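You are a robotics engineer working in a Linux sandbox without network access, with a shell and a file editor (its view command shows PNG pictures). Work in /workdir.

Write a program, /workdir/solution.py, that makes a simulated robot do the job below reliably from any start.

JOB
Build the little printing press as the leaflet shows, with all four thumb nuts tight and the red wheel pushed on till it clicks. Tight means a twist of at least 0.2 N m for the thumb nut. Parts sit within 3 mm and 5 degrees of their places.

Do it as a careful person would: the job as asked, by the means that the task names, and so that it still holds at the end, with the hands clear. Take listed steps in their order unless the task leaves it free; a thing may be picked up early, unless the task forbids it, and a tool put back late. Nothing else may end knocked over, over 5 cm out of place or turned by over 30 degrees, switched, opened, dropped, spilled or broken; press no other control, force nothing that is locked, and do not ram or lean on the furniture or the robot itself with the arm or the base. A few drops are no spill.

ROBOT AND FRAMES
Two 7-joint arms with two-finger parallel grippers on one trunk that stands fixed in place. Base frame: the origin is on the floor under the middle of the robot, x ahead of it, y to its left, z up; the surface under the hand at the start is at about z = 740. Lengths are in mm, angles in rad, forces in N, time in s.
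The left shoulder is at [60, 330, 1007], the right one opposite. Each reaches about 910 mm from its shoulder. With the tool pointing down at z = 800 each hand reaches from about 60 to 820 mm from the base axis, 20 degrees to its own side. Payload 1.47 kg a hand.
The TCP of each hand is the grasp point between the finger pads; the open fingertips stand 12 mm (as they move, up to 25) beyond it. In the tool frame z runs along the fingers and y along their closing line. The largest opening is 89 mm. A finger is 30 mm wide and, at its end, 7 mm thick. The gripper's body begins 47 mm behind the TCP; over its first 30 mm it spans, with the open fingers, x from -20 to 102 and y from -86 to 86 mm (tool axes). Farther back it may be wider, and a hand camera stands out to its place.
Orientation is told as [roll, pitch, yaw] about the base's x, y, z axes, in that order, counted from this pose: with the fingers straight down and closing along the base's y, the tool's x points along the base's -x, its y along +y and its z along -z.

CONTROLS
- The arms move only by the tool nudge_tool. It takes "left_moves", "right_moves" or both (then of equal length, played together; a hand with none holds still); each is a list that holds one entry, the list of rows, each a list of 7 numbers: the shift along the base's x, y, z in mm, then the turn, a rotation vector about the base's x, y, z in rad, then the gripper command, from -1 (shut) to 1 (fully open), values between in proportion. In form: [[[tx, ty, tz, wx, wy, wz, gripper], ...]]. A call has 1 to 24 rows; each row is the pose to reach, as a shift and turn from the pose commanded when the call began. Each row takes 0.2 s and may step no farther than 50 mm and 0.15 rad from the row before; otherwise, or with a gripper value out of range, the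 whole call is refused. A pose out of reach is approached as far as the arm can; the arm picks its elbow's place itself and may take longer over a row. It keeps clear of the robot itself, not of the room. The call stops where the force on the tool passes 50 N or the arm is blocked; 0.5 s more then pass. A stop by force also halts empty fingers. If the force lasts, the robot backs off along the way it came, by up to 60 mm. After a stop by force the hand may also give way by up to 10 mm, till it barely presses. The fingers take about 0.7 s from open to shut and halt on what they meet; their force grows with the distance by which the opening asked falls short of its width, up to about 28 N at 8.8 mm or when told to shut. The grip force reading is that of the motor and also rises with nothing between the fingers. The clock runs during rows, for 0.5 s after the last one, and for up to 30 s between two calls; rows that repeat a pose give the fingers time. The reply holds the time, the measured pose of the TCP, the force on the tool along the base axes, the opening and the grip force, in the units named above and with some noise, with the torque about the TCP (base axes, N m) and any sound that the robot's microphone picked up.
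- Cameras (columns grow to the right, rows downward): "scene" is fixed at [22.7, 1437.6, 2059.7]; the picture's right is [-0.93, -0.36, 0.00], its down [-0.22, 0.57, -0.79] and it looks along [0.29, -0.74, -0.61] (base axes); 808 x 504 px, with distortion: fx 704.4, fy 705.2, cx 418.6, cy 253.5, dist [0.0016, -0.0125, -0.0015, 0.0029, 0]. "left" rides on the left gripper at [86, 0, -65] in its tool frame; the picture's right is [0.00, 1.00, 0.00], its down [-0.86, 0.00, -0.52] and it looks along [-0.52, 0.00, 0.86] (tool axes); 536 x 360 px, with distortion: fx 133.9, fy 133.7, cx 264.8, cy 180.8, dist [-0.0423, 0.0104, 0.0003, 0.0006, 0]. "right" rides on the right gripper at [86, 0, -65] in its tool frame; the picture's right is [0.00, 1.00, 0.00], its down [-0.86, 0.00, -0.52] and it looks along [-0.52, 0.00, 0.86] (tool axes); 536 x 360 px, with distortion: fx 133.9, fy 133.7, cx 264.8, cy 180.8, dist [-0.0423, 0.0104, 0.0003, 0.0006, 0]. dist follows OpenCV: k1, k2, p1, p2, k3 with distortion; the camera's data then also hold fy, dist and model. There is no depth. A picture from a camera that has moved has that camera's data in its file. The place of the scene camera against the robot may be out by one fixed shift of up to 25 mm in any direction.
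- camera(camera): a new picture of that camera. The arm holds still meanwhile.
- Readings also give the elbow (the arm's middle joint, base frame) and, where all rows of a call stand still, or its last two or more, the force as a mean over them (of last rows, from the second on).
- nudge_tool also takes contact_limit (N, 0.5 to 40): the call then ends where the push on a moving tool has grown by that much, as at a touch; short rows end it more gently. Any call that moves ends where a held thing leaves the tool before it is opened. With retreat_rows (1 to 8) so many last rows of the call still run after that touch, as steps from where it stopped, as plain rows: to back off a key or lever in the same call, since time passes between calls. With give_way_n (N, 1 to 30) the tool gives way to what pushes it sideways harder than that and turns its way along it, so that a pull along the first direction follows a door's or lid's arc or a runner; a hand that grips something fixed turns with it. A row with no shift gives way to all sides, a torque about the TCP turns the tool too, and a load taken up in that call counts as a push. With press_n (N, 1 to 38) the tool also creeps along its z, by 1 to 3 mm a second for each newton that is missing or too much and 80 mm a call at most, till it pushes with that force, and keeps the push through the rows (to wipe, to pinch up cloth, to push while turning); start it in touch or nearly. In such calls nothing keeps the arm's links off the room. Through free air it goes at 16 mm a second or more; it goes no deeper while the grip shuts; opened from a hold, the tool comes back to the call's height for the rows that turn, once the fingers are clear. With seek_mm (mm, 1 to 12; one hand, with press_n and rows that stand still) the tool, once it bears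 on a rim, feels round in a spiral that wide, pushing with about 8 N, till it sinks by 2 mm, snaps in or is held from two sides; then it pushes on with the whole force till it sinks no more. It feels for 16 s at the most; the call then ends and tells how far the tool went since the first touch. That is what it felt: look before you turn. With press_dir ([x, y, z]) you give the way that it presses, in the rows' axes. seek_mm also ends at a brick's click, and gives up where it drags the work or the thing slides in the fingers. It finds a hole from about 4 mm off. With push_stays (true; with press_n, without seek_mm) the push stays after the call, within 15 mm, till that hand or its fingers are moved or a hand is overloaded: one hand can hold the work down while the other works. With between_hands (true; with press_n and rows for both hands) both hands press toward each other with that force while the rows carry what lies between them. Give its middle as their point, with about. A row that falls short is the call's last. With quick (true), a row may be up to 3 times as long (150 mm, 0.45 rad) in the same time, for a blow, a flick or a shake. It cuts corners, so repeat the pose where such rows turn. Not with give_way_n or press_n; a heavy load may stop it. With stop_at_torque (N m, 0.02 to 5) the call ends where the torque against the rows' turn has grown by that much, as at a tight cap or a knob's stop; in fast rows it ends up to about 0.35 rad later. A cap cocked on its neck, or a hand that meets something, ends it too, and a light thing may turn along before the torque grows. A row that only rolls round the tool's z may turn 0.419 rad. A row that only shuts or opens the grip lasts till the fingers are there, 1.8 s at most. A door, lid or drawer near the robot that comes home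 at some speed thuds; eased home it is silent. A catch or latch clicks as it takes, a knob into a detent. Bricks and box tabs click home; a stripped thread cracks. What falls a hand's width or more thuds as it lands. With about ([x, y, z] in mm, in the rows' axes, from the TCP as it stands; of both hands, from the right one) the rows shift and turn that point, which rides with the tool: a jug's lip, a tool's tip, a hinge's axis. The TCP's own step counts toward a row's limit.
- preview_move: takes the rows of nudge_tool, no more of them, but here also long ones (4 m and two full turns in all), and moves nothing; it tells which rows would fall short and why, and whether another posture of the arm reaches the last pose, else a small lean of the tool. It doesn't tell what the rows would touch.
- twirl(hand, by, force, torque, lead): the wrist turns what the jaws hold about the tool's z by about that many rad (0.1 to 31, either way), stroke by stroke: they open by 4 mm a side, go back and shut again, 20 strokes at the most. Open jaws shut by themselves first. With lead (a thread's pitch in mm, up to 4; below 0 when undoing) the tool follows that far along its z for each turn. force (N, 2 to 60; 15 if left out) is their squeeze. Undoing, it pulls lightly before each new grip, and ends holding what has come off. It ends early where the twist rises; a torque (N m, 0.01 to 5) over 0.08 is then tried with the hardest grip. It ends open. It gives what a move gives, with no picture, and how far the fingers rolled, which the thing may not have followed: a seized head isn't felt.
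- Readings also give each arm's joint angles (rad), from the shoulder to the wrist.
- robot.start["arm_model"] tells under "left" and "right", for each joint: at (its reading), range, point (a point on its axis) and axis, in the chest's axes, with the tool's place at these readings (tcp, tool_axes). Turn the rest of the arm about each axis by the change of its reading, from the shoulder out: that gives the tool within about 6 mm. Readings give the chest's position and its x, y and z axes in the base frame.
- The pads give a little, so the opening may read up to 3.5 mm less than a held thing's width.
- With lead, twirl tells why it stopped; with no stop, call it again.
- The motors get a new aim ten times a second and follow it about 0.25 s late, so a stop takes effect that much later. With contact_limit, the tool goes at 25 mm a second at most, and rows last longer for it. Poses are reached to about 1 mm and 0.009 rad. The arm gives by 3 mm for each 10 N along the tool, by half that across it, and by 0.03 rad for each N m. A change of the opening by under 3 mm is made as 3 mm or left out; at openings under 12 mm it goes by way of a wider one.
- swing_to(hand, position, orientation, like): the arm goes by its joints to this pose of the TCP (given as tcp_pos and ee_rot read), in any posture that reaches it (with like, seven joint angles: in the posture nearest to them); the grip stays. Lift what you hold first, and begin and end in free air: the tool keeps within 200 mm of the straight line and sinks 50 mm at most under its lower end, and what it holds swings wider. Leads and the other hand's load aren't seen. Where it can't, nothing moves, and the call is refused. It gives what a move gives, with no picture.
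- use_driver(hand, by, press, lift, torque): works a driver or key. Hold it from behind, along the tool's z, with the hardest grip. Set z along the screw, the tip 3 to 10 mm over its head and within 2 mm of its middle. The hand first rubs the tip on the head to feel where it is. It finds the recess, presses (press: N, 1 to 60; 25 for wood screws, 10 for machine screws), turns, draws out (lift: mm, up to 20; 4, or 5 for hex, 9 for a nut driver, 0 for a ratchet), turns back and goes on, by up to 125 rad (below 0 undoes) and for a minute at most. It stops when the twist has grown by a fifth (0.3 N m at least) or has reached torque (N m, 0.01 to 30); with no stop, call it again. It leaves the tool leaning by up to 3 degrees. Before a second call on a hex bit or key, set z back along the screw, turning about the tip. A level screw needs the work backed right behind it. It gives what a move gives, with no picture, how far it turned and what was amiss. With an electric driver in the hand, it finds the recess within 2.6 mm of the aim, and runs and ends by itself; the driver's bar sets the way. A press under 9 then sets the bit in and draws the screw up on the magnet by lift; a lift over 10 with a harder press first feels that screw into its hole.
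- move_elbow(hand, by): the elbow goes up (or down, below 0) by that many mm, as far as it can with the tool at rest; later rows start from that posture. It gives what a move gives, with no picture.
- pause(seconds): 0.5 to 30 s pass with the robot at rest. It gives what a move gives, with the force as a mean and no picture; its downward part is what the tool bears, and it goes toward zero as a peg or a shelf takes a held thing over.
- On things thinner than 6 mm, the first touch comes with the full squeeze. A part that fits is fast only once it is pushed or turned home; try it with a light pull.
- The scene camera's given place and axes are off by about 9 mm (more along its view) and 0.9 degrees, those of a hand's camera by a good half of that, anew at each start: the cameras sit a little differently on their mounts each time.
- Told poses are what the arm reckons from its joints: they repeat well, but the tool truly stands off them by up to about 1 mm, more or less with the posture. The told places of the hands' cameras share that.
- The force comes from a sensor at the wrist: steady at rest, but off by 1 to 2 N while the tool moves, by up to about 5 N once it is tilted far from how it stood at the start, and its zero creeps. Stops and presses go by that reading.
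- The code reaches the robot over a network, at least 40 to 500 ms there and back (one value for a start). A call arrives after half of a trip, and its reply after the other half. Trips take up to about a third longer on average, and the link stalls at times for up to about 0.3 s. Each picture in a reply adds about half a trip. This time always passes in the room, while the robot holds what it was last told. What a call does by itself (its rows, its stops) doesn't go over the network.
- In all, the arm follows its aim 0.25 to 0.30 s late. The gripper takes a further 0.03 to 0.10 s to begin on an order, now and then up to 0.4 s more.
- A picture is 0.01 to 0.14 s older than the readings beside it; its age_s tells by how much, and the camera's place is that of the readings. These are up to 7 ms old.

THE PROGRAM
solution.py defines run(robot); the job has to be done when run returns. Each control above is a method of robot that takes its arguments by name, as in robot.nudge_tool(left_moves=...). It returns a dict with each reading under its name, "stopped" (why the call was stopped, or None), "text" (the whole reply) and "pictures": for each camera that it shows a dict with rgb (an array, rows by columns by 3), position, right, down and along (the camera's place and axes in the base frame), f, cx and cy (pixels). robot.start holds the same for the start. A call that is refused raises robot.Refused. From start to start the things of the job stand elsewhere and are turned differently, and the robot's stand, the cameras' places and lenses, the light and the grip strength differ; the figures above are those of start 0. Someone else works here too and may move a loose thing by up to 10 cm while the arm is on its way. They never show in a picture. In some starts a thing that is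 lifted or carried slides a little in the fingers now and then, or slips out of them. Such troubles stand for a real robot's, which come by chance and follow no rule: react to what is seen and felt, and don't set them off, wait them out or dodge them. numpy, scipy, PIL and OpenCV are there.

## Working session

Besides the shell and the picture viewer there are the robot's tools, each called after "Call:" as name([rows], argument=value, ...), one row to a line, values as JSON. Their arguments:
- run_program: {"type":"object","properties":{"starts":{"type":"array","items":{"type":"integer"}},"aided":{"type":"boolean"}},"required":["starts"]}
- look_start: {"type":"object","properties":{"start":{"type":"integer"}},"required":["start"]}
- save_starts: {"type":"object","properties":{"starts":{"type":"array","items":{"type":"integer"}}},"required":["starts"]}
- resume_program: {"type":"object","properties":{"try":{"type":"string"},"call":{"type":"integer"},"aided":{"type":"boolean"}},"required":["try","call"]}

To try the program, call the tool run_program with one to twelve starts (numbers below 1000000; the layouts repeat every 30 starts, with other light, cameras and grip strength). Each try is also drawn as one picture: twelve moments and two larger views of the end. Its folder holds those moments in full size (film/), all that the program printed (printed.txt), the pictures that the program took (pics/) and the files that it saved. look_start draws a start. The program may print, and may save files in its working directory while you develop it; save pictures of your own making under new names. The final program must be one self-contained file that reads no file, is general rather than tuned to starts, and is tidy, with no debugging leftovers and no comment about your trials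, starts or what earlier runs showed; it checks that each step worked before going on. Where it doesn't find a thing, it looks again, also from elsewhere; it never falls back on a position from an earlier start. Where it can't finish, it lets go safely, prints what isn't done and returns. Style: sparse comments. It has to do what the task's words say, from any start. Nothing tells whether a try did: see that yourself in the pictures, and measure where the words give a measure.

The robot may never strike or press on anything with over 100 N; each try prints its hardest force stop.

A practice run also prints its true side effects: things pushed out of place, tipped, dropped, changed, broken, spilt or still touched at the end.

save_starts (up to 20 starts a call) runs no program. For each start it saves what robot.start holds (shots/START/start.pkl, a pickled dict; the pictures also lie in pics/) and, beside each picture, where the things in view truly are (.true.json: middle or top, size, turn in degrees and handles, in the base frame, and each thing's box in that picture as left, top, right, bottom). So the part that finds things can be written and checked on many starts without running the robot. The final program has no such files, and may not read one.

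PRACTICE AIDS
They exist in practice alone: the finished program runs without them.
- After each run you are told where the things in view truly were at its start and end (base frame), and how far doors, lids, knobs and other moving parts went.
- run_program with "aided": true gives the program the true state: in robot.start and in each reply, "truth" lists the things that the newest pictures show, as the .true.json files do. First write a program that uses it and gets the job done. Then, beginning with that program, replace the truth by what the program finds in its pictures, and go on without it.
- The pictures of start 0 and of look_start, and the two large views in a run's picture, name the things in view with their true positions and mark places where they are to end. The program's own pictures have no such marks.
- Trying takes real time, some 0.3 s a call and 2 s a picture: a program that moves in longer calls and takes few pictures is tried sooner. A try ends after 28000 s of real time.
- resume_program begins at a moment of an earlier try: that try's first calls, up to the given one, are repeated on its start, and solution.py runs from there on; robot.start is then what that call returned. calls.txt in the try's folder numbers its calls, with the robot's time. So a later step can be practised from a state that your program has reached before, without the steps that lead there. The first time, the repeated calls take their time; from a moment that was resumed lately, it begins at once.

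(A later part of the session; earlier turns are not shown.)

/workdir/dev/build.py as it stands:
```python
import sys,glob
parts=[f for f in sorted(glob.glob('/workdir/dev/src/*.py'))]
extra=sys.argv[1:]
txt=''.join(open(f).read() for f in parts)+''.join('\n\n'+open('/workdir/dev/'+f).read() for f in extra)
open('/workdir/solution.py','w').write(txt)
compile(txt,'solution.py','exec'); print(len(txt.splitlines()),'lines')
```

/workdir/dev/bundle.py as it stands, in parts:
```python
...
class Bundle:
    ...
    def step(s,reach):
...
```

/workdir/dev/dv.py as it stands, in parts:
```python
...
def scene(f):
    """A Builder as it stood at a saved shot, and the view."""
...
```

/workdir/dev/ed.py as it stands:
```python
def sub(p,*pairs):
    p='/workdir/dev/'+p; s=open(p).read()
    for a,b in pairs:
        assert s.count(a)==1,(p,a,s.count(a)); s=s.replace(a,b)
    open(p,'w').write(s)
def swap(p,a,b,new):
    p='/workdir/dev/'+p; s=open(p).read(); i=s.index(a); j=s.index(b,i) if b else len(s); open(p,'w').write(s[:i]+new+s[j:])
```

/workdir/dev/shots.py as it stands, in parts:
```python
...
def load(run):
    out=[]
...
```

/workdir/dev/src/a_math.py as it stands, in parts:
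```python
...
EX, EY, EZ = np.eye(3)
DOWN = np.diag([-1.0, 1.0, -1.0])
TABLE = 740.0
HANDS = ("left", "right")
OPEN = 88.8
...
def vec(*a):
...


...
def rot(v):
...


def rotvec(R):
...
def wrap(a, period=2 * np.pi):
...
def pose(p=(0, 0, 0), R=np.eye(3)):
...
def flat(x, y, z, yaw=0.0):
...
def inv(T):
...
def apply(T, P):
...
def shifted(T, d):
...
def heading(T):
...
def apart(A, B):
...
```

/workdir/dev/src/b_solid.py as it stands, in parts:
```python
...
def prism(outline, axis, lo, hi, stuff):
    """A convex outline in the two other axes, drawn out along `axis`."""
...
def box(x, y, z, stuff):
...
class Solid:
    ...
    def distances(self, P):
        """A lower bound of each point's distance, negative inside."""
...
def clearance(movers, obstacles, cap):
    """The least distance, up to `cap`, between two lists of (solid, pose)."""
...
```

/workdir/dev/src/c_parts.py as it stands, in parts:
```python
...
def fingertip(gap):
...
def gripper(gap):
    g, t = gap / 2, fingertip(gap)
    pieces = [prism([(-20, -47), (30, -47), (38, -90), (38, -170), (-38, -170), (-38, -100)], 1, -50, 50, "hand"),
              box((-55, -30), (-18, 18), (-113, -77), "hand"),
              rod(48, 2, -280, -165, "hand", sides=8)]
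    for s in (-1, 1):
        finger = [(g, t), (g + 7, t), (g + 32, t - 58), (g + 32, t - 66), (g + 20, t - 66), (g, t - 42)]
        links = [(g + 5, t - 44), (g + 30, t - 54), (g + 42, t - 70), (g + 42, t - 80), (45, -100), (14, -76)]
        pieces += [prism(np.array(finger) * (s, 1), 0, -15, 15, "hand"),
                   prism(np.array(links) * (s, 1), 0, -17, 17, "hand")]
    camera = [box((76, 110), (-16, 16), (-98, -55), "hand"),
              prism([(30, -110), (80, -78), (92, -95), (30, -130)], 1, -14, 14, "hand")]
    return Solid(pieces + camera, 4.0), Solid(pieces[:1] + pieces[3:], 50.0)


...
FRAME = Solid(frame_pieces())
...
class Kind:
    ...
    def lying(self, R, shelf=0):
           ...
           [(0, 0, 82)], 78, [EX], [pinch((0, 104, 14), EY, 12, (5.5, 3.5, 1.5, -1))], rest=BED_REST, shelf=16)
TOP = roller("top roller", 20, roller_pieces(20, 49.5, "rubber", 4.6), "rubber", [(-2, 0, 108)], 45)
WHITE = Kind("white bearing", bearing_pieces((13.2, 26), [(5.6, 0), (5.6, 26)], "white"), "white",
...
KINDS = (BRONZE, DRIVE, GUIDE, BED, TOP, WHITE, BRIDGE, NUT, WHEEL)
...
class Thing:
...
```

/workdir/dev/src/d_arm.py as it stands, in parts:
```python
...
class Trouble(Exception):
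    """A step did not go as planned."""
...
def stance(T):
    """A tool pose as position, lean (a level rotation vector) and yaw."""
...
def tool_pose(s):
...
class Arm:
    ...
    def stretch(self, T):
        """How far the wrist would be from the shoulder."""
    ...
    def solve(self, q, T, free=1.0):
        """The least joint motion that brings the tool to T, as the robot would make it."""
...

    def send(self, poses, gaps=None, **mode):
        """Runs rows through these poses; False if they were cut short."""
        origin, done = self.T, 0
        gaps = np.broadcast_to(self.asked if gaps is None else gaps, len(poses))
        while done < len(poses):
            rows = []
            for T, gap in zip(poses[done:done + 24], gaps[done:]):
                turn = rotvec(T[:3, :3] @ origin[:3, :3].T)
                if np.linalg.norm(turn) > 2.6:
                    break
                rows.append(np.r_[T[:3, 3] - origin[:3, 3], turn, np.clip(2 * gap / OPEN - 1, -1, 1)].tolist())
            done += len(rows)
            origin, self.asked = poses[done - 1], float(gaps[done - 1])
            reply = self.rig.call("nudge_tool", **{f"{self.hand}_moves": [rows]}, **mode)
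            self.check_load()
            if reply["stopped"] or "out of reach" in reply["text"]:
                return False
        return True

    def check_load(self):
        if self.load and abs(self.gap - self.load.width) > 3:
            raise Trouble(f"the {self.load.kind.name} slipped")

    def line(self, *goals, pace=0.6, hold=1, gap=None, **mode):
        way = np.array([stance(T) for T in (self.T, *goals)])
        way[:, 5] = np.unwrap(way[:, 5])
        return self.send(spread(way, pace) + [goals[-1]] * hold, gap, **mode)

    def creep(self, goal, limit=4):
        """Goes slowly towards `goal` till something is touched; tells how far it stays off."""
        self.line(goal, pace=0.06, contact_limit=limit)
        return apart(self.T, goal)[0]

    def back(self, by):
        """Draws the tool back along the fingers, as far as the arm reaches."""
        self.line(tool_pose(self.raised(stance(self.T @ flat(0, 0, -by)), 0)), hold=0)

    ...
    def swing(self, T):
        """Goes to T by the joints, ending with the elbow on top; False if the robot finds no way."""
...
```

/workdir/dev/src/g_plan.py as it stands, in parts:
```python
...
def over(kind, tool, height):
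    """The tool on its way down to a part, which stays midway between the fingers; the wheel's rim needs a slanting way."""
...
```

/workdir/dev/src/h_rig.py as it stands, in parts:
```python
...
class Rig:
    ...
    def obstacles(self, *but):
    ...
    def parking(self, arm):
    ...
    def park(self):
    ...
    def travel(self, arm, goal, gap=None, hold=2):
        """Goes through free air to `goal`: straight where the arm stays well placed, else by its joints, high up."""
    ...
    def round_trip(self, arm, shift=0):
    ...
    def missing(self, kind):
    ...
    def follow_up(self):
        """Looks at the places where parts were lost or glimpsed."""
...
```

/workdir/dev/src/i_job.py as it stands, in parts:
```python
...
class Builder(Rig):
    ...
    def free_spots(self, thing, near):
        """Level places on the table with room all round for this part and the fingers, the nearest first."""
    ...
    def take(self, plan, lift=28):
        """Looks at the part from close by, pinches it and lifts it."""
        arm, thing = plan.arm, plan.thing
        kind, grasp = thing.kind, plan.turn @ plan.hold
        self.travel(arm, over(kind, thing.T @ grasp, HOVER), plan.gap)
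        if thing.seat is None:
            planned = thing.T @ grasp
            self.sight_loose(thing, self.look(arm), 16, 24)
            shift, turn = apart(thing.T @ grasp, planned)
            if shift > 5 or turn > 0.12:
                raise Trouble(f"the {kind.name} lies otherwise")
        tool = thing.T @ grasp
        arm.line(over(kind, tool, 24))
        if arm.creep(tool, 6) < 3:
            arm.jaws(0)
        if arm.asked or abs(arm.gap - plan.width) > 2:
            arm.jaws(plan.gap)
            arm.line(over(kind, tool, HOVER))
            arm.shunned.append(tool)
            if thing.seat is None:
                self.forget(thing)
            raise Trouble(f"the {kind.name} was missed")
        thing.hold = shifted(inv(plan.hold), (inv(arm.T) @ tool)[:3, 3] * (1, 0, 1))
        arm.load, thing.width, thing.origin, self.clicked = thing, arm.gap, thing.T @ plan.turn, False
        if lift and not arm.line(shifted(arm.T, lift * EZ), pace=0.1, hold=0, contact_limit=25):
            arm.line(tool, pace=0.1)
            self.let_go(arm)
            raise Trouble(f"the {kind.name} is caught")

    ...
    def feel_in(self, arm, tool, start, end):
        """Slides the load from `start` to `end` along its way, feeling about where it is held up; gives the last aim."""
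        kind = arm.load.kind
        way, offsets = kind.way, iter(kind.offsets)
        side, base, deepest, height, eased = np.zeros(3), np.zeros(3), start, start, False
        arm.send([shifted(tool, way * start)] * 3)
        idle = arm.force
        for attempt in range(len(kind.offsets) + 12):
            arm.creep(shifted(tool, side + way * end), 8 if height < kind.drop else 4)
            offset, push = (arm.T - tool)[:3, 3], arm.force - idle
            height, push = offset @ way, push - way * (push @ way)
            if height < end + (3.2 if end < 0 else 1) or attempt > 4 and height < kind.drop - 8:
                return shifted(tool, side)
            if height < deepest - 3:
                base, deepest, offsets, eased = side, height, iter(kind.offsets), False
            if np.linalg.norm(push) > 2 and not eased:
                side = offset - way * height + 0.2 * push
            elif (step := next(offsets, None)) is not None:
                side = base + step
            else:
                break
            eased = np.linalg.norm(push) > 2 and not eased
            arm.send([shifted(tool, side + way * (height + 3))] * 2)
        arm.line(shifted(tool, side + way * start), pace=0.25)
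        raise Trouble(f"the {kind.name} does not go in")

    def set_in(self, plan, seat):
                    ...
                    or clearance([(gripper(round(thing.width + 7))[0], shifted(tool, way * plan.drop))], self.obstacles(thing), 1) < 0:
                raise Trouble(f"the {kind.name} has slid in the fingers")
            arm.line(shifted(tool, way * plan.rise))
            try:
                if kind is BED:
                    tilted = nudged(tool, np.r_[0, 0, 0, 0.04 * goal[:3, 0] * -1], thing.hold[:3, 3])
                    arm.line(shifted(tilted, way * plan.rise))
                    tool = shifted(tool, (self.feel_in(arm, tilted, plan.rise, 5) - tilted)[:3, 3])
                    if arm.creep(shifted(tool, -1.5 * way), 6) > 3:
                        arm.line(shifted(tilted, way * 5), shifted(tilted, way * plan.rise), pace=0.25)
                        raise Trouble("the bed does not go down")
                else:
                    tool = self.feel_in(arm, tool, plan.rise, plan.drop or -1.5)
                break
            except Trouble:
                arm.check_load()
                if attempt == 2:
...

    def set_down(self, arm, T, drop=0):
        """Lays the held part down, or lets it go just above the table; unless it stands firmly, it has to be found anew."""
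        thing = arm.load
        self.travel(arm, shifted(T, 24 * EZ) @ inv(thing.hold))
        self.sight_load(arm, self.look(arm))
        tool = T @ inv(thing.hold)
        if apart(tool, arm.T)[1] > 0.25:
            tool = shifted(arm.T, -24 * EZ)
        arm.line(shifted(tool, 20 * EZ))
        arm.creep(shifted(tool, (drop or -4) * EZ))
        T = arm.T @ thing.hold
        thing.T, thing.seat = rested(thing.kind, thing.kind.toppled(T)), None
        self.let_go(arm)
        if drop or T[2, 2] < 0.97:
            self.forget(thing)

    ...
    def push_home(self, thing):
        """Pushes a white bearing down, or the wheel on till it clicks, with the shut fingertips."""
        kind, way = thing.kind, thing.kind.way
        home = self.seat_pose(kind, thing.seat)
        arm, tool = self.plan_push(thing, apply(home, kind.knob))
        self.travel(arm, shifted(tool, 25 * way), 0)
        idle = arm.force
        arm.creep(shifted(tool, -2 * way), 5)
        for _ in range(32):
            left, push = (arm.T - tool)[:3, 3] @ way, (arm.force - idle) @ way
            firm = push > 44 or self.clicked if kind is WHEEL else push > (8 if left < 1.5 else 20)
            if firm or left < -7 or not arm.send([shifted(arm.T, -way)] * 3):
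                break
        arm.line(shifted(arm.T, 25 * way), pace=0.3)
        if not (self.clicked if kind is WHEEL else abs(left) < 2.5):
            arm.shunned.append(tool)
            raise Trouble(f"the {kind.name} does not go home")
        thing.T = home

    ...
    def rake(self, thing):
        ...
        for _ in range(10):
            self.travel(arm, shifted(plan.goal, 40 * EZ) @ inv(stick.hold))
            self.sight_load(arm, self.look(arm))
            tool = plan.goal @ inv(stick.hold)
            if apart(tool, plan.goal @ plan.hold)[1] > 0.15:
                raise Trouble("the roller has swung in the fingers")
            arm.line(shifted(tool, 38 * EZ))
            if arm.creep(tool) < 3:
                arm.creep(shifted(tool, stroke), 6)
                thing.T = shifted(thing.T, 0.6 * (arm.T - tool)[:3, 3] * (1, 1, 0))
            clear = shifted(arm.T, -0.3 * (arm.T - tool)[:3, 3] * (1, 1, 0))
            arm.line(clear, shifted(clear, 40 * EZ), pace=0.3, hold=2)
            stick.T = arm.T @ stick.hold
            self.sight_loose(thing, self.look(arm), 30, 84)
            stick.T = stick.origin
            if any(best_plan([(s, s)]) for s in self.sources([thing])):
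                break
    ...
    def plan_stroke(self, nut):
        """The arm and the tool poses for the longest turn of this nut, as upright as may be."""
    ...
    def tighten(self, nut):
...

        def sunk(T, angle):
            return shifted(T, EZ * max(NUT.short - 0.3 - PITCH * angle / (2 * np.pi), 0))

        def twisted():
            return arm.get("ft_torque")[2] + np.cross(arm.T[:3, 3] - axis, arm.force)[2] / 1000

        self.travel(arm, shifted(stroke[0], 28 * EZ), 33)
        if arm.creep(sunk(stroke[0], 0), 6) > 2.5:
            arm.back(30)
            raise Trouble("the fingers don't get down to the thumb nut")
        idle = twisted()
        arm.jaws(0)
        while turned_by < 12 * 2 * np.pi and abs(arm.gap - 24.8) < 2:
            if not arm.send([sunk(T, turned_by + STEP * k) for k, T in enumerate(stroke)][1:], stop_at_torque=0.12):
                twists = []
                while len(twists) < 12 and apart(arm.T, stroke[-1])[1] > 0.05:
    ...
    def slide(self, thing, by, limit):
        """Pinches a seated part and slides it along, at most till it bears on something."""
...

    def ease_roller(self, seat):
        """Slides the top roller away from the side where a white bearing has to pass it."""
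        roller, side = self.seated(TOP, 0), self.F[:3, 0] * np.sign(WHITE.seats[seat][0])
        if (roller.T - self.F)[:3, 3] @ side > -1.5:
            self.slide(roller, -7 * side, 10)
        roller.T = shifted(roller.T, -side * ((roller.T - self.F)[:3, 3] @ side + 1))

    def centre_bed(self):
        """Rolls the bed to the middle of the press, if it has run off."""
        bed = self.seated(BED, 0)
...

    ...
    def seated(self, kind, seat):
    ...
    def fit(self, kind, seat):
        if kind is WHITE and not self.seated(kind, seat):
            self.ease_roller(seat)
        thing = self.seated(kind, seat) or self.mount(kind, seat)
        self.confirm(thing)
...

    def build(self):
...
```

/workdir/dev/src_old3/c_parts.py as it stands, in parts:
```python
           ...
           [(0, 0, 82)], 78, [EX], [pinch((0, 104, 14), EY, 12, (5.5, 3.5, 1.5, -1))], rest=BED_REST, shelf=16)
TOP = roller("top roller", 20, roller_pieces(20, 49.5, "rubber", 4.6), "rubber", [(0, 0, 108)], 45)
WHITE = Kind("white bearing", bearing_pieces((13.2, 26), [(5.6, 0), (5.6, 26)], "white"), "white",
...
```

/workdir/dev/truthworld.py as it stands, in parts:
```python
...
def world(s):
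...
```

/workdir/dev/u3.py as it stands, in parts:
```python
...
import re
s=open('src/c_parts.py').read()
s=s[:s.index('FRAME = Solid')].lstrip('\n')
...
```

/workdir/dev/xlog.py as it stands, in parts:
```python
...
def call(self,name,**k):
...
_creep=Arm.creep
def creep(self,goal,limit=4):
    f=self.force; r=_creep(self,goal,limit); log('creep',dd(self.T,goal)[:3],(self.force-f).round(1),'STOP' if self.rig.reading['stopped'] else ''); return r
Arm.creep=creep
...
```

```bash
cd /workdir/dev; export OMP_NUM_THREADS=1 OPENBLAS_NUM_THREADS=1; cat > t_a.py <<'EOF'
from dv import *
B,a,v=scene('022_start31/shot_0277'); F=flat(650,-150,740)
for s,g in (((787.8,-163.5,822.5,0.34,-0.05,1.32),44),((789,-162.4,832.8,0.34,-0.08,1.34),44),((789,-162.4,777.8,0.34,-0.08,1.34),44),((782.3,-190.1,805.7,0.28,-0.01,1.27),33)):
    T=tool_pose(vec(*s)); H=gripper(g)[0]; P=apply(inv(T)@F,FRAME.probes); d=H.distances(P); k=np.argsort(d)[:3]
    print(g,[(round(d[i],1),P[i].round(),FRAME.probes[i].round()) for i in k], 'tip',round(fingertip(g),1))
    print('   ',B.arms[1].stretch(T))
EOF
python t_a.py; ls /workdir/pics; sed -n 1,40p m_grip.py
```

```text
44 [(np.float64(2.8), array([ 19.,  67., -52.]), array([ 66., -32., 128.])), (np.float64(3.7), array([ 15.,  68., -51.]), array([ 66., -28., 128.])), (np.float64(4.7), array([ 12.,  69., -50.]), array([ 66., -24., 128.]))] tip 23.5
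    646.1619840526472
44 [(np.float64(4.3), array([ 18.,  68., -44.]), array([ 66., -28., 128.])), (np.float64(4.4), array([ 21.,  67., -45.]), array([ 66., -32., 128.])), (np.float64(5.8), array([ 14.,  68., -43.]), array([ 66., -24., 128.]))] tip 23.5
    641.0773124427035
44 [(np.float64(7.5), array([ -5.,  72., -56.]), array([ 66., -10.,  92.])), (np.float64(7.5), array([ -3.,  72., -53.]), array([ 66., -10.,  88.])), (np.float64(7.5), array([ -2.,  72., -49.]), array([ 66., -10.,  85.]))] tip 23.5
    639.2471556183383
33 [(np.float64(4.1), array([ 21.,  62., -45.]), array([ 66., -54., 108.])), (np.float64(4.2), array([ 20.,  63., -48.]), array([ 66., -54., 111.])), (np.float64(4.5), array([ 19.,  63., -52.]), array([ 66., -54., 115.]))] tip 24.6
    648.2248444922483
a.png
b.png
m_bed.png
m_bridge.png
m_bronze.png
m_drive.png
m_guide.png
m_top.png
from fitdev import *
S=load('007')
def hand_pieces(gap):
    y=gap/2; k=y-9.0; z=np.sqrt(55**2-k*k)-42.04; out=[]
    for s in (-1,1):
        f=lambda o:np.array(o)*[s,1]
        out.append(prism(f([(y,12+z),(y+7,12+z),(y+12,-26+z),(y,-26+z)]),0,-15,15,'dark'))
        out.append(prism(f([(y+3,-24+z),(y+17,-24+z),(y+33,-46+z),(y+30,-57+z),(y+3,-38+z)]),0,-15,15,'dark'))
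        out.append(prism(f([(y+32,-44+z),(y+33,-54+z),(42,-97),(14,-80),(y+5,-30+z)]),0,-15,15,'dark'))
    ring=lambda a,b,z:np.array([(a,b*.6,z),(a*.6,b,z),(-a*.6,b,z),(-a,b*.6,z),(-a,-b*.6,z),(-a*.6,-b,z),(a*.6,-b,z),(a,-b*.6,z)])
    out.append((np.array([ring(19,19*1.3,-47),ring(38,38*1.3,-110)]),'white'))
    out.append(rod(42,2,-180,-110,'white',sides=8)); out.append(rod(50,2,-295,-180,'white',sides=8))
    cam=pose((86,0,-65),rot(EY*-np.arctan2(.52,.86)))
    out+=moved([box((-13,13),(-13,13),(-24,0),'dark')],cam)
    out.append(prism([(86,-80),(96,-76),(40,-150),(30,-140)],1,-6,6,'dark'))
    return out
if __name__=='__main__':
  D=np.radians; Rx=lambda a:rot(EX*a);Ry=lambda a:rot(EY*a);Rz=lambda a:rot(EZ*a)
  Rs=[Rz(D(-90)),Rz(D(-90))@Ry(-0.9),Rz(D(-90))@Rx(-0.9),Rz(D(-90))@Rx(0.6),Ry(-0.6)@Rz(D(-90)),Ry(-0.6)@Rz(D(-20))]
  ims=[]
  for k,R in enumerate(Rs):
    c=S[k]; So=Solid(hand_pieces(88.7 if k<5 else 20),4)
    ims.append(overlay(c,So,inv(camT(c))@pose((420,-50,1080),R@DOWN),620,20)[::-1,::-1])
  sheet(ims,3)
  T=[804,208,798]
  sheet([virt(c,T,135,520,0.7) for c in S if 'wheel' in c.name],3,'/workdir/pics/b.png')
```

```bash
cd /workdir/dev; cat > x1.py <<'EOF'
import pickle
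np.set_printoptions(suppress=True,linewidth=200,precision=2)
def run(robot):
    B=Builder(robot); a=B.arms[1]; B.F=F=flat(650,-150,740)
    for arm in B.arms: arm.swing(B.parking(arm))
    stud=vec(590,-108,891); out=[]
    def probe(gap,yaw,x,y,first):
        R=tool_pose(vec(0,0,0,0,0,yaw))[:3,:3]; H=gripper(gap)[0]
        at=lambda h:pose(stud-R@vec(x,y,0)+h*EZ,R)
        h=40
        while h>-112 and clearance([(H,at(h))],[(FRAME,F)],3)>0.05: h-=0.5
        top=min(h+45,45)
        if first: B.travel(a,at(45),gap)
        else: a.line(pose(np.r_[a.T[:2,3],max(at(top)[2,3],a.T[2,3]+6)],R),pose(np.r_[at(0)[:2,3],max(at(top)[2,3],a.T[2,3]+6)],R),at(top),pace=0.5,hold=2)
        a.creep(at(max(h-25,-115)),3)
        P=apply(inv(a.T),stud); out.append((gap,x,y,a.T,a.force,B.reading['stopped']))
        print(gap,x,y,'model z',h,'met',P.round(1),'STOP' if B.reading['stopped'] else 'free','clear',round(clearance([(H,a.T)],[(FRAME,F)],20),1))
    for gap in (10,44,88):
        for k,d in enumerate(range(14,60,4)): probe(gap,-1.5708,0,gap/2+d,k==0)
    for k,x in enumerate((-27,-23,-19,-15,15,19,23,27)): probe(44,-1.5708,x,52,k==0)
    for y in (0,36):
        for k,x in enumerate(range(-22,-66,-7)): probe(44,0.0,x,y,k==0)
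    pickle.dump(out,open('probes.pkl','wb'))
    B.park()
EOF
python build.py x1.py
```

```text
1824 lines
```

Call:
run_program(starts=[31], aided=true)

```text
start 31: the program ran to its end; ended at 444 s after 135 calls; force stops 1, the hardest at 50 N; side effects: none; picture: runs/024_start31/film.png
truly, at the start (base frame, mm): bronze bearing middle [447.0, -208.0, 750.0], turned 69.0 degrees; white bearing middle [791.0, -156.0, 753.0], turned -148.0 degrees; black bridge middle [392.0, -324.0, 753.0], turned -103.0 degrees; bronze bearing middle [765.0, -335.0, 750.0], turned 96.0 degrees; white bearing middle [517.0, -457.0, 753.0], turned -74.0 degrees; black bridge middle [436.0, -523.0, 753.0], turned -34.0 degrees; drive roller middle [645.0, 53.0, 766.0], turned -97.0 degrees; dark top roller middle [669.0, 126.0, 768.0], turned -97.0 degrees; orange guide roller middle [677.0, 192.0, 757.0], turned -97.0 degrees; orange guide roller middle [684.0, 242.0, 757.0], turned -97.0 degrees; brown press bed middle [747.0, -503.0, 767.0], turned -82.0 degrees; thumb nut middle [518.0, -133.0, 747.0], turned -49.0 degrees; thumb nut middle [408.0, 107.0, 747.0], turned 10.0 degrees; thumb nut middle [466.0, 255.0, 747.0], turned -16.0 degrees; red hand wheel middle [805.0, 56.0, 798.0], turned -67.0 degrees
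truly, at the end (base frame, mm): bronze bearing middle [447.0, -208.0, 750.0], turned 69.0 degrees; white bearing middle [791.0, -156.0, 753.0], turned -148.0 degrees; black bridge middle [392.0, -324.0, 753.0], turned -103.0 degrees; bronze bearing middle [765.0, -335.0, 750.0], turned 96.0 degrees; white bearing middle [517.0, -457.0, 753.0], turned -74.0 degrees; black bridge middle [436.0, -523.0, 753.0], turned -34.0 degrees; drive roller middle [645.0, 53.0, 766.0], turned -97.0 degrees; dark top roller middle [669.0, 126.0, 768.0], turned -97.0 degrees; orange guide roller middle [677.0, 192.0, 757.0], turned -97.0 degrees; orange guide roller middle [684.0, 242.0, 757.0], turned -97.0 degrees; brown press bed middle [747.0, -503.0, 767.0], turned -82.0 degrees; thumb nut middle [509.0, -139.0, 747.0], turned -51.0 degrees; thumb nut middle [408.0, 107.0, 747.0], turned 10.0 degrees; thumb nut middle [466.0, 255.0, 747.0], turned -16.0 degrees; red hand wheel middle [805.0, 56.0, 798.0], turned -67.0 degrees; bed rest middle [696.0, -484.0, 748.0], turned -60.0 degrees
model z -42.5 met [ -0.1  63.3 -38.4] STOP clear 1.9
44 0 68.0 model z -67.0 met [ -0.2  69.1 -42.9] STOP clear 3.6
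44 0 72.0 model z -112.0 met [  0.8  73.  -43.7] STOP clear 6.3
44 0 76.0 model z -112.0 met [ -0.5  73.9 -68.1] STOP clear 4.3
44 0 80.0 model z -112.0 met [  -0.3   79.3 -115.1] free clear 9.4
88 0 58.0 model z 3.0 met [ 0.2 57.7  6. ] STOP clear 0.8
88 0 62.0 model z -6.0 met [ -0.4  63.  -18.3] STOP clear -3.9
88 0 66.0 model z -15.5 met [ -0.4  66.6 -33.1] STOP clear -6.5
88 0 70.0 model z -24.5 met [ -0.9  70.5 -36.8] STOP clear -4.4
88 0 74.0 model z -34.0 met [ -0.2  74.6 -41.8] STOP clear -2.6
88 0 78.0 model z -43.0 met [ -0.8  77.7 -44.6] STOP clear -1.3
88 0 82.0 model z -48.5 met [  0.8  82.7 -54. ] STOP clear -3.0
88 0 86.0 model z -53.5 met [  0.1  86.2 -59.7] STOP clear -2.8
88 0 90.0 model z -78.0 met [ -1.   90.3 -85.5] STOP clear -1.8
88 0 94.0 model z -112.0 met [  -1.1   94.2 -115.2] free clear 2.2
88 0 98.0 model z -112.0 met [   1.    98.8 -115.1] free clear 6.6
88 0 102.0 model z -112.0 met [  -0.2  102.3 -115.1] free clear 10.2
44 -27 52 model z -39.0 met [-26.7  52.1 -64.2] free clear -2.3
44 -23 52 model z -39.0 met [-23.1  51.8 -64.2] free clear -5.9
44 -19 52 model z -30.0 met [-18.2  52.6 -50.1] STOP clear -3.9
44 -15 52 model z -23.0 met [-15.5  52.5 -47.5] free clear -4.6
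44 15 52 model z -23.0 met [ 15.9  52.  -47.8] free clear -4.1
44 19 52 model z -30.0 met [ 19.3  52.2 -49.5] STOP clear -4.0
44 23 52 model z -39.0 met [ 23.4  51.7 -49.1] STOP clear -4.3
44 27 52 model z -39.0 met [ 27.5  52.3 -50. ] STOP clear -4.0
44 -22 0 model z -43.5 met [-22.5  -0.2 -50.7] STOP clear -1.7
44 -29 0 model z -65.0 met [-28.9   0.  -86. ] STOP clear -7.0
44 -36 0 model z -77.0 met [-35.9   0.3 -80.6] STOP clear -3.6
44 -43 0 model z -77.0 met [-42.7   0.4 -80.6] STOP clear -3.6
44 -50 0 model z -77.0 met [-50.2  -0.3 -80.6] STOP clear -3.6
44 -57 0 model z -77.0 met [-56.4  -0.6 -80.4] STOP clear -1.6
44 -64 0 model z -112.0 met [ -63.9   -0.7 -112.4] STOP clear 2.9
44 -22 36 model z -43.5 met [-21.6  35.8 -37.8] STOP clear 0.7
44 -29 36 model z -65.0 met [-29.5  35.4 -90. ] free clear -7.6
44 -36 36 model z -85.5 met [ -36.    36.4 -104.6] STOP clear -5.0
44 -43 36 model z -100.0 met [ -43.3   35.6 -104.5] STOP clear -4.6
44 -50 36 model z -100.0 met [ -49.9   35.9 -104.5] STOP clear -4.6
44 -57 36 model z -100.0 met [ -56.9   35.7 -104.7] STOP clear -4.1
44 -64 36 model z -112.0 met [ -63.3   36.7 -115.9] free clear 2.4
```

```bash
cd /workdir/dev; head -22 ../runs/024_start31/printed.txt; grep -n -i "stop" ../runs/024_start31/calls.txt | head
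```

```text
10 0 19.0 model z 15.5 met [ 0.7 18.6 18.3] STOP clear 0.7
10 0 23.0 model z 6.5 met [-0.7 23.  -5.8] STOP clear -4.8
10 0 27.0 model z -3.0 met [ -0.1  27.4 -20.8] STOP clear -6.7
10 0 31.0 model z -12.5 met [  0.6  31.2 -24.8] STOP clear -4.8
10 0 35.0 model z -21.5 met [ -0.4  34.4 -29.1] STOP clear -3.6
10 0 39.0 model z -30.5 met [ -0.3  39.3 -30.8] STOP clear 0.0
10 0 43.0 model z -36.0 met [  0.7  42.9 -32. ] STOP clear 2.2
10 0 47.0 model z -41.0 met [ -0.   46.8 -32.9] STOP clear 4.7
10 0 51.0 model z -47.0 met [ -0.7  50.1 -34.3] STOP clear 6.5
10 0 55.0 model z -70.0 met [  0.2  55.7 -36.3] STOP clear 8.7
10 0 59.0 model z -112.0 met [ -0.5  60.9 -60.2] STOP clear 7.6
10 0 63.0 model z -112.0 met [  1.1  62.6 -64.6] STOP clear 6.8
44 0 36.0 model z 14.0 met [ 0.3 36.  16.9] STOP clear 1.0
44 0 40.0 model z 5.0 met [-0.3 39.5 -7. ] STOP clear -5.2
44 0 44.0 model z -4.5 met [ -0.6  44.3 -21.7] STOP clear -6.6
44 0 48.0 model z -13.5 met [  0.1  48.  -25.7] STOP clear -4.8
44 0 52.0 model z -23.0 met [ -0.   52.  -30.6] STOP clear -3.1
44 0 56.0 model z -32.0 met [  0.6  55.5 -33. ] STOP clear -1.1
44 0 60.0 model z -37.5 met [ -0.1  60.5 -36.4] STOP clear 0.8
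44 0 64.0 model z -42.5 met [ -0.1  63.3 -38.4] STOP clear 1.9
44 0 68.0 model z -67.0 met [ -0.2  69.1 -42.9] STOP clear 3.6
44 0 72.0 model z -112.0 met [  0.8  73.  -43.7] STOP clear 6.3
```

```bash
cd /workdir/dev; python - <<'EOF'
s=open('x1.py').read()
i=s.index("    for gap in (10,44,88):"); j=s.index("    pickle.dump(out")
s=s[:i]+"""    for k,d in enumerate(np.arange(8,28,1.2)): probe(44,-1.5708,0,22+d,k==0)
    for k,x in enumerate((8,11,14,17,-8,-11,-14,-17)): probe(44,-1.5708,x,36,k==0)
"""+s[j:]
s=s.replace("print(gap,x,y,'model z',h,'met',P.round(1),'STOP' if B.reading['stopped'] else 'free','clear',round(clearance([(H,a.T)],[(FRAME,F)],20),1))","print(round(P[0]),round(P[1]-3-a.gap/2,1),round(fingertip(gap)-P[2],1),'' if B.reading['stopped'] else 'free',end=' | ')").replace("max(h-25,-115)","max(h-32,-115)").replace("top=min(h+45,45)","top=45")
open('x1.py','w').write(s)
EOF
python build.py x1.py; sed -n 295,330p ../runs/022_start36/log.txt | cut -c1-150
```

```text
1821 lines
 639   1724   push right [   0.  -60. -180.]
 640   1726   !! Trouble there is no free way
 641   1726 frame [-0.1 -0.5 -0.1]
 641   1726 gauge [ 1.4 -0.6 -2.1] 0.66 2.9 truth-est [ 2.6 -1.2 -0. ]
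 641   1726 push_home wheel@[ 557. -299.  804.]
 641   1726   push right [   0.  -60. -180.]
 641   1726   !! Trouble there is no free way
 642   1726 frame [-0.3 -0.4 -0.1]
 642   1726 gauge [ 1.3 -0.1 -0.8] 0.64 2.9 truth-est [ 2.6 -1.2 -0. ]
 642   1726 push_home wheel@[ 557. -299.  804.]
 642   1726   push right [   0.  -60. -180.]
 642   1726   !! Trouble there is no free way
 643   1726 frame [-0.2 -0.4 -0. ]
 643   1726 gauge [ 1.5 -0.6 -2. ] 0.66 2.9 truth-est [ 2.6 -1.2 -0. ]
 643   1726 push_home wheel@[ 557. -299.  804.]
 643   1726   push right [   0.  -60. -180.]
 643   1726   !! Trouble there is no free way
 644   1726 frame [-0.3 -0.4 -0. ]
 644   1726 gauge [ 1.4 -0.5 -2.4] 0.68 2.9 truth-est [ 2.6 -1.2 -0. ]
 644   1726 push_home wheel@[ 557. -299.  804.]
 644   1726   push right [   0.  -65. -180.]
 644   1726   !! Trouble there is no free way
 645   1726 frame [-0.3 -0.5 -0.1]
 645   1726 gauge [ 1.4 -0.6 -2. ] 0.67 2.9 truth-est [ 2.6 -1.2 -0. ]
 645   1726 push_home wheel@[ 557. -299.  804.]
 645   1726   push right [   0.  -60. -180.]
 645   1726   !! Trouble there is no free way
 646   1726 frame [-0.2 -0.4 -0.1]
 646   1726 gauge [ 1.4 -0.2 -1.4] 0.68 2.9 truth-est [ 2.6 -1.2 -0. ]
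 646   1726 push_home wheel@[ 557. -299.  804.]
 646   1726   push right [   0.  -65. -180.]
 646   1726   !! Trouble there is no free way
 647   1726 frame [-0.3 -0.4 -0.1]
 647   1726 gauge [ 1.3 -0.2 -1.2] 0.65 2.9 truth-est [ 2.6 -1.2 -0. ]
 647   1726 push_home wheel@[ 557. -299.  804.]
 647   1726   push right [   0.  -60. -180.]
```

Call:
run_program(starts=[31], aided=true)

```text
start 31: the program ran to its end; ended at 188 s after 59 calls; force stops 0; side effects: none; picture: runs/025_start31/film.png
truly, at the start (base frame, mm): bronze bearing middle [447.0, -208.0, 750.0], turned 69.0 degrees; white bearing middle [791.0, -156.0, 753.0], turned -148.0 degrees; black bridge middle [392.0, -324.0, 753.0], turned -103.0 degrees; bronze bearing middle [765.0, -335.0, 750.0], turned 96.0 degrees; white bearing middle [517.0, -457.0, 753.0], turned -74.0 degrees; black bridge middle [436.0, -523.0, 753.0], turned -34.0 degrees; drive roller middle [645.0, 53.0, 766.0], turned -97.0 degrees; dark top roller middle [669.0, 126.0, 768.0], turned -97.0 degrees; orange guide roller middle [677.0, 192.0, 757.0], turned -97.0 degrees; orange guide roller middle [684.0, 242.0, 757.0], turned -97.0 degrees; brown press bed middle [747.0, -503.0, 767.0], turned -82.0 degrees; thumb nut middle [518.0, -133.0, 747.0], turned -49.0 degrees; thumb nut middle [408.0, 107.0, 747.0], turned 10.0 degrees; thumb nut middle [466.0, 255.0, 747.0], turned -16.0 degrees; red hand wheel middle [805.0, 56.0, 798.0], turned -67.0 degrees
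truly, at the end (base frame, mm): bronze bearing middle [447.0, -208.0, 750.0], turned 69.0 degrees; white bearing middle [791.0, -156.0, 753.0], turned -148.0 degrees; black bridge middle [392.0, -324.0, 753.0], turned -103.0 degrees; bronze bearing middle [765.0, -335.0, 750.0], turned 96.0 degrees; white bearing middle [517.0, -457.0, 753.0], turned -74.0 degrees; black bridge middle [436.0, -523.0, 753.0], turned -34.0 degrees; drive roller middle [645.0, 53.0, 766.0], turned -97.0 degrees; dark top roller middle [669.0, 126.0, 768.0], turned -97.0 degrees; orange guide roller middle [677.0, 192.0, 757.0], turned -97.0 degrees; orange guide roller middle [684.0, 242.0, 757.0], turned -97.0 degrees; brown press bed middle [747.0, -503.0, 767.0], turned -82.0 degrees; thumb nut middle [518.0, -133.0, 747.0], turned -49.0 degrees; thumb nut middle [408.0, 107.0, 747.0], turned 10.0 degrees; thumb nut middle [466.0, 255.0, 747.0], turned -16.0 degrees; red hand wheel middle [805.0, 56.0, 798.0], turned -67.0 degrees; bed rest middle [696.0, -484.0, 748.0], turned -60.0 degrees
0 4.8 -0.9  | 0 6.2 0.4  | 0 7.3 6.8  | 0 8.6 6.5  | -1 9.1 6.8  | 0 11.0 6.5  | 0 12.5 6.6  | 0 12.5 6.7  | 1 14.3 30.6  | 0 15.8 30.7  | 1 17.2 43.2  | 0 18.4 44.5  | 0 19.4 45.3  | 0 20.9 47.0  | 0 21.8 47.5  | 1 22.6 48.8  | 0 23.8 50.1  | 9 9.9 9.6  | 10 11.1 30.6  | 14 10.9 30.8  | 17 10.8 30.6  | -10 11.3 9.9  | -11 10.3 11.8  | -14 10.9 30.9  | -18 10.6 31.8  |
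```

```bash
cd /workdir/dev; cat > /tmp/e.py <<'EOF'
import sys,re; sys.path.insert(0,'/workdir/dev')
from ed import *
swap('src/c_parts.py','''    for s in (-1, 1):
        finger = ''','''    camera = [box''','''    swing = np.arcsin((g - 9) / 55)
    joint, elbow = (vec(35 + r * np.sin(swing + a), r * np.cos(swing + a) - 89) for r, a in ((55, 0), (50, 0.42)))
    links = [(g + 5, t - 44), joint + (1, 7), elbow + (3, 7), elbow + (7.5, 1), elbow + (7, -5), (45, -100), (14, -76)]
    links = cv2.convexHull(np.float32(links))[:, 0]
    finger = np.array([(g, t), (g + 7, t), (g + 17, t - 30), (g + 18, t - 44), (g, t - 44)])
    for s in (-1, 1):
        pieces += [prism(finger * (s, 1), 0, -15.3, 15.3, "hand"), prism(links * (s, 1), 0, -15, 15, "hand"),
                   box((-7, 7), (s * g, s * (g + 13.5)), (t - 30, t - 6.6), "hand")]
''')
sub('src/c_parts.py',("(-38, -100)], 1, -50, 50","(-38, -104)], 1, -50, 50"),("(-113, -77), \"hand\")","(-113, -79), \"hand\")"),('[(-2, 0, 108)]','[(0, 0, 108)]'))
swap('src/d_arm.py','    def send(','    def check_load(','''    def send(self, poses, gaps=None, **mode):
        """Runs rows through these poses; False if they were cut short. A hand that is held up goes back."""
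        origin, done, idle = self.T, 0, self.force
        gaps = np.broadcast_to(self.asked if gaps is None else gaps, len(poses))
        if apart(origin, poses[0])[1] > 0.145:
            a, b = stance(origin), stance(poses[0])
            poses, gaps = [tool_pose((a + b) / 2 + np.r_[[0] * 5, wrap(b[5] - a[5]) - b[5] + a[5]] / 2), *poses], [gaps[0], *gaps]
        while done < len(poses):
            count = sum(1 for _ in itertools.takewhile(lambda T: apart(T, origin)[1] < 2.6, poses[done:done + 24]))
            way = [origin, *poses[done:done + count]]
            reply = self.nudge(way, gaps[done:], **mode)
            origin, done = way[-1], done + count
            if reply["stopped"] or "out of reach" in reply["text"]:
                return False
            if apart(self.T, origin)[0] > 5 and np.linalg.norm(self.force - idle) > 15:
                self.nudge(way[::-1], [self.asked] * count)
                self.shunned.append(origin)
                raise Trouble("the hand was held up")
        return True

    def nudge(self, way, gaps, **mode):
        rows = [np.r_[(T - way[0])[:3, 3], rotvec(T[:3, :3] @ way[0][:3, :3].T), np.clip(2 * gap / OPEN - 1, -1, 1)].tolist()
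                for T, gap in zip(way[1:], gaps)]
        reply = self.rig.call("nudge_tool", **{f"{self.hand}_moves": [rows]}, **mode)
        self.asked = float(gaps[len(rows) - 1])
        self.check_load()
        return reply

''')
sub('src/d_arm.py',('''            a, b = stance(origin), stance(poses[0])
            poses, gaps = [tool_pose((a + b) / 2 + np.r_[[0] * 5, wrap(b[5] - a[5]) - b[5] + a[5]] / 2), *poses], [gaps[0], *gaps]
''','''            poses, gaps = [origin @ pose(R=rot(rotvec((inv(origin) @ poses[0])[:3, :3]) / 2)), *poses], [gaps[0], *gaps]
'''))
swap('src/d_arm.py','    def creep(','    def back(','''    def creep(self, *goals, limit=4):
        """Goes slowly through these poses till something is touched; tells how far it stays off the last."""
        self.line(*goals, pace=0.06, contact_limit=limit)
        return apart(self.T, goals[-1])[0]

''')
p='/workdir/dev/src/i_job.py'; s=open(p).read()
s=s.replace("way * end), 8 if height","way * end), limit=8 if height").replace("-1.5 * way), 6)","-1.5 * way), limit=6)").replace("-2 * way), 5)","-2 * way), limit=5)").replace("stroke), 6)","stroke), limit=6)").replace("0), 6) > 2.5","0), limit=6) > 2.5")
s=s.replace("""        arm.line(over(kind, tool, 24))
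        if arm.creep(tool, 6) < 3:""","""        if arm.creep(over(kind, tool, 30), tool, limit=6) < 3:""")
open(p,'w').write(s)
sub('xlog.py',("""def creep(self,goal,limit=4):
    f=self.force; r=_creep(self,goal,limit);""","""def creep(self,*goals,limit=4):
    goal=goals[-1]; f=self.force; r=_creep(self,*goals,limit=limit);"""))
swap('src/i_job.py','    def ease_roller(','    def centre_bed(','')
sub('src/i_job.py',("""            self.ease_roller(seat)
""","""            # The top roller has to stand aside for the bearing to pass.
            self.slide(self.seated(TOP, 0), -7 * np.sign(kind.seats[seat][0]) * self.F[:3, 0], 10)
"""))
EOF
python /tmp/e.py; grep -n "creep(" src/*.py
cat > sim.py <<'EOF'
"""Kinematic stand-in for the robot: checks planning and routing only."""
from truthworld import *
class Bot:
    class Refused(Exception): pass
    def __init__(s,reading): s.start=reading; s.n=0
    def state(s,arm,T,q,gap=None):
        h=arm.hand; r={'stopped':None,'text':'',f'{h}_tcp_pos':T[:3,3],f'{h}_ee_rot':Rotation.from_matrix(T[:3,:3]@DOWN).as_euler('xyz'),f'{h}_joint angles':q}
        if gap is not None: r[f'{h}_finger_gap']=gap
        return r
    def nudge_tool(s,left_moves=None,right_moves=None,**mode):
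        s.n+=1; B=s.B; arm=B.arms[left_moves is None]; rows=np.array((left_moves or right_moves)[0]); T0=arm.T; q=arm.q; last=T0; text=''
        assert 1<=len(rows)<=24
        for r in rows:
            T=pose(T0[:3,3]+r[:3],rot(r[3:6])@T0[:3,:3]); d=apart(T,last)
            if d[0]>50 or d[1]>0.15: B.say('ROW TOO LONG',d)
            q2,f=arm.solve(q,T)
            if f is None or np.any(q2<arm.limits[:,0]) or np.any(q2>arm.limits[:,1]): B.say('UNREACHABLE',stance(T),B.step); text='out of reach'; break
            q=q2; last=T
            if not mode and d[0]>0.1 and B.F is not None:
                ob=[o for o in B.obstacles(arm.load,B.near)]
                c=clearance([(gripper(round(arm.gap))[0],T)],ob,2)
                if c<0.3: B.say('HAND HITS',round(c,1),stance(T),B.step)
        gap=(rows[-1,6]+1)/2*OPEN
        if arm.load: gap=arm.gap
        elif gap<0.5 and B.pinch: gap=B.pinch
        return {**s.state(arm,last,q,gap),'text':text}
    def swing_to(s,hand,position,like,orientation):
        s.n+=1; arm=s.B.arms[HANDS.index(hand)]; s.B.swings+=1
        return s.state(arm,pose(position,Rotation.from_euler('xyz',orientation).as_matrix()@DOWN),np.array(like))
class Sim(Builder):
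    near=pinch=None; step=''; swings=0; slip=0
    def say(s,*a):
        m=' '.join(map(str,a))
        if sum(x[:12]==m[:12] for x in s.said)<3: s.said.append(m)
    def look(s,arm): return None
    def survey(s):
        for arm in s.arms: arm.swing(s.parking(arm))
        for arm in s.arms:
            if len(s.round_trip(arm))<4: s.say('few views',arm.hand)
    def search(s,kinds): s.follow_up(); return True
    def forget(s,t): pass
    def sight_loose(s,*a): pass
    def sight_load(s,arm,view): arm.load.T=arm.T@arm.load.hold; return 1
    def sight_frame(s,view): return s.F
    def confirm(s,t): pass
    def gauge(s,*a): return np.zeros(3),1,3
    def feel_in(s,arm,tool,start,end): arm.creep(shifted(tool,arm.load.kind.way*max(end,0))); return tool
    def take(s,plan,lift=28):
        s.step='take '+plan.thing.kind.name; s.pinch=plan.width; s.near=plan.thing; s.takes+=1
        try: super().take(plan,lift)
        finally: s.pinch=None
        t=plan.thing
        if lift and s.rng.random()<s.slip:
            kind=t.kind; k=s.rng.integers(len(kind.lies)); m=t.middle*(1,1,0); plan.arm.load=None
            for _ in range(300):
                T=flat(*(m+np.r_[s.rng.normal(size=2)*(60 if kind.rest else 35),0]),s.rng.uniform(0,6.28))@kind.lying(kind.lies[k])
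                if clearance([(t.solid,shifted(T,4*EZ))],s.obstacles(t),3)>2 and T[0,3]>280: break
            t.T=T; s.drops.append(f'{kind.name[:3]}{k}@{(t.middle-s.F[:3,3])[:2].round()}'); raise Trouble('slip')
    def set_in(s,plan,seat): s.step='set_in '+plan.thing.kind.name; super().set_in(plan,seat)
    def set_down(s,arm,T,drop=0):
        s.step='set_down '+arm.load.kind.name; t=arm.load; super().set_down(arm,T,drop)
        if t.T[2,3]-t.kind.lying(t.T[:3,:3])[2,3]<t.kind.shelf-4.1 or not t.kind.rest: t.T=shifted(t.kind.lying(t.T[:3,:3]),t.middle*(1,1,0))
    def push_home(s,t):
        s.step='push '+t.kind.name; s.near=t
        try: super().push_home(t)
        except Trouble as e:
            if 'does not go home' not in str(e): raise
            s.busy.shunned.pop()
    def tighten(s,nut):
        s.step='tighten'; s.near=nut; arm,stroke=s.plan_stroke(nut); s.travel(arm,shifted(stroke[0],28*EZ),33); arm.creep(shifted(stroke[0],6*EZ)); arm.send(stroke[1:],stop_at_torque=1); arm.line(shifted(arm.T,30*EZ)); s.strokes.append(len(stroke))
    def persist(s,step,*a):
        def f(*a):
            try: return step(*a)
            except Trouble as e:
                if str(e)!='slip': s.say('!!',e,'|',s.step); s.troubles+=1
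                if s.halt and str(e)!='slip': raise Halt
                raise
        return super().persist(f,*a)
class Halt(Exception): pass
def make(s,slip=0,seed=0):
    rig,arms,F,things=world(s); bot=Bot(rig.reading); B=Sim(bot); bot.B=B; B.F=F; B.things=things; B.said=[]; B.troubles=B.takes=0; B.strokes=[]; B.drops=[]; B.slip=slip; B.rng=np.random.default_rng([s,seed]); B.halt=False
    for t in things:
        if t.kind.rest: B.rests.append((t.kind.rest,flat(*t.T[:2,3],TABLE,heading(t.T)))); B.slots.append((t.kind,t.T))
    for k in KINDS:
        while B.missing(k):
            t=Thing(k,k.lying(np.eye(3))); t.T=shifted(t.T,B.free_spots(t,vec(450,0))[0]); B.things.append(t)
    return B
if __name__=='__main__':
    for s in eval(sys.argv[1]):
        B=make(s%30,float(sys.argv[2]) if sys.argv[2:] else 0,s); t0=time.time(); end='ok'
        try: B.build(); B.step='park'; B.persist(B.park)
        except Stuck as e: end=f'STUCK {e} {B.open[:1] and B.open[0][0].name}'
        print(s,end,f'cpu {time.time()-t0:.0f} takes {B.takes} swings {B.swings} troubles {B.troubles} stroke {min(B.strokes,default=0)}',*(B.drops if end!='ok' else []),flush=True)
        for m in B.said[:6]: print('     ',m[:130])
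EOF
export OMP_NUM_THREADS=1 OPENBLAS_NUM_THREADS=1; (timeout 560 python sim.py "range(0,30,2)" > o0.txt 2>&1 &  timeout 560 python sim.py "range(1,30,2)" > o1.txt 2>&1; wait); cat o0.txt o1.txt
```

```text
src/d_arm.py:203:    def creep(self, *goals, limit=4):
src/i_job.py:91:        if arm.creep(over(kind, tool, 30), tool, limit=6) < 3:
src/i_job.py:144:            arm.creep(shifted(tool, side + way * end), limit=8 if height < kind.drop else 4)
src/i_job.py:180:                    if arm.creep(shifted(tool, -1.5 * way), limit=6) > 3:
src/i_job.py:209:        arm.creep(shifted(tool, (drop or -4) * EZ))
src/i_job.py:251:        arm.creep(shifted(tool, -2 * way), limit=5)
src/i_job.py:328:            if arm.creep(tool) < 3:
src/i_job.py:329:                arm.creep(shifted(tool, stroke), limit=6)
src/i_job.py:449:        if arm.creep(sunk(stroke[0], 0), limit=6) > 2.5:
0 STUCK no guide roller can be taken guide roller cpu 21 takes 7 swings 4 troubles 14 stroke 0
      !! no guide roller can be taken | set_down top roller
      !! no guide roller can be taken | set_down top roller
      !! no guide roller can be taken | set_down top roller
2 ok cpu 24 takes 20 swings 5 troubles 0 stroke 19
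      HAND HITS -1.1 [ 523.58 -200.    800.7     0.     -1.13   -3.14] push wheel
      HAND HITS -2.1 [ 524.58 -200.    800.7     0.     -1.13   -3.14] push wheel
      HAND HITS -3.1 [ 525.58 -200.    800.7     0.     -1.13   -3.14] push wheel
      HAND HITS -4.1 [ 526.58 -200.    800.7     0.     -1.13   -3.14] push wheel
      HAND HITS -4.6 [ 527.58 -200.    800.7     0.     -1.13   -3.14] push wheel
      HAND HITS -4.6 [ 528.58 -200.    800.7     0.     -1.13   -3.14] push wheel
Traceback (most recent call last):
  File "/workdir/dev/sim.py", line 91, in <module>
    try: B.build(); B.step='park'; B.persist(B.park)
         ~~~~~~~^^
  File "/workdir/dev/src/i_job.py", line 532, in build
    self.persist(self.fit, *self.open[0])
    ~~~~~~~~~~~~^^^^^^^^^^^^^^^^^^^^^^^^^
  File "/workdir/dev/sim.py", line 78, in persist
    return super().persist(f,*a)
           ~~~~~~~~~~~~~~~^^^^^^
  File "/workdir/dev/src/i_job.py", line 508, in persist
    return step(*arguments)
  File "/workdir/dev/sim.py", line 73, in f
    try: return step(*a)
                ~~~~^^^^
  File "/workdir/dev/src/i_job.py", line 520, in fit
    thing = self.seated(kind, seat) or self.mount(kind, seat)
                                       ~~~~~~~~~~^^^^^^^^^^^^
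  File "/workdir/dev/src/i_job.py", line 370, in mount
    self.take(plan)
    ~~~~~~~~~^^^^^^
  File "/workdir/dev/sim.py", line 50, in take
    try: super().take(plan,lift)
         ~~~~~~~~~~~~^^^^^^^^^^^
  File "/workdir/dev/src/i_job.py", line 83, in take
    self.travel(arm, over(kind, thing.T @ grasp, HOVER), plan.gap)
    ~~~~~~~~~~~^^^^^^^^^^^^^^^^^^^^^^^^^^^^^^^^^^^^^^^^^^^^^^^^^^^
  File "/workdir/dev/src/h_rig.py", line 61, in travel
    if not arm.send(up[0]):
           ~~~~~~~~^^^^^^^
  File "/workdir/dev/src/d_arm.py", line 171, in send
    if apart(origin, poses[0])[1] > 0.145:
                     ~~~~~^^^
IndexError: list index out of range
1 STUCK no guide roller can be taken guide roller cpu 30 takes 7 swings 4 troubles 14 stroke 0
      !! no guide roller can be taken | set_down top roller
      !! no guide roller can be taken | set_down top roller
      !! no guide roller can be taken | set_down top roller
3 STUCK no guide roller can be taken guide roller cpu 17 takes 6 swings 6 troubles 14 stroke 0
      !! no guide roller can be taken | set_in guide roller
      !! no guide roller can be taken | set_in guide roller
      !! no guide roller can be taken | set_in guide roller
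Traceback (most recent call last):
  File "/workdir/dev/sim.py", line 91, in <module>
    try: B.build(); B.step='park'; B.persist(B.park)
         ~~~~~~~^^
  File "/workdir/dev/src/i_job.py", line 532, in build
    self.persist(self.fit, *self.open[0])
    ~~~~~~~~~~~~^^^^^^^^^^^^^^^^^^^^^^^^^
  File "/workdir/dev/sim.py", line 78, in persist
    return super().persist(f,*a)
           ~~~~~~~~~~~~~~~^^^^^^
  File "/workdir/dev/src/i_job.py", line 508, in persist
    return step(*arguments)
  File "/workdir/dev/sim.py", line 73, in f
    try: return step(*a)
                ~~~~^^^^
  File "/workdir/dev/src/i_job.py", line 520, in fit
    thing = self.seated(kind, seat) or self.mount(kind, seat)
                                       ~~~~~~~~~~^^^^^^^^^^^^
  File "/workdir/dev/src/i_job.py", line 370, in mount
    self.take(plan)
    ~~~~~~~~~^^^^^^
  File "/workdir/dev/sim.py", line 50, in take
    try: super().take(plan,lift)
         ~~~~~~~~~~~~^^^^^^^^^^^
  File "/workdir/dev/src/i_job.py", line 83, in take
    self.travel(arm, over(kind, thing.T @ grasp, HOVER), plan.gap)
    ~~~~~~~~~~~^^^^^^^^^^^^^^^^^^^^^^^^^^^^^^^^^^^^^^^^^^^^^^^^^^^
  File "/workdir/dev/src/h_rig.py", line 61, in travel
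    if not arm.send(up[0]):
           ~~~~~~~~^^^^^^^
  File "/workdir/dev/src/d_arm.py", line 171, in send
    if apart(origin, poses[0])[1] > 0.145:
                     ~~~~~^^^
IndexError: list index out of range
```

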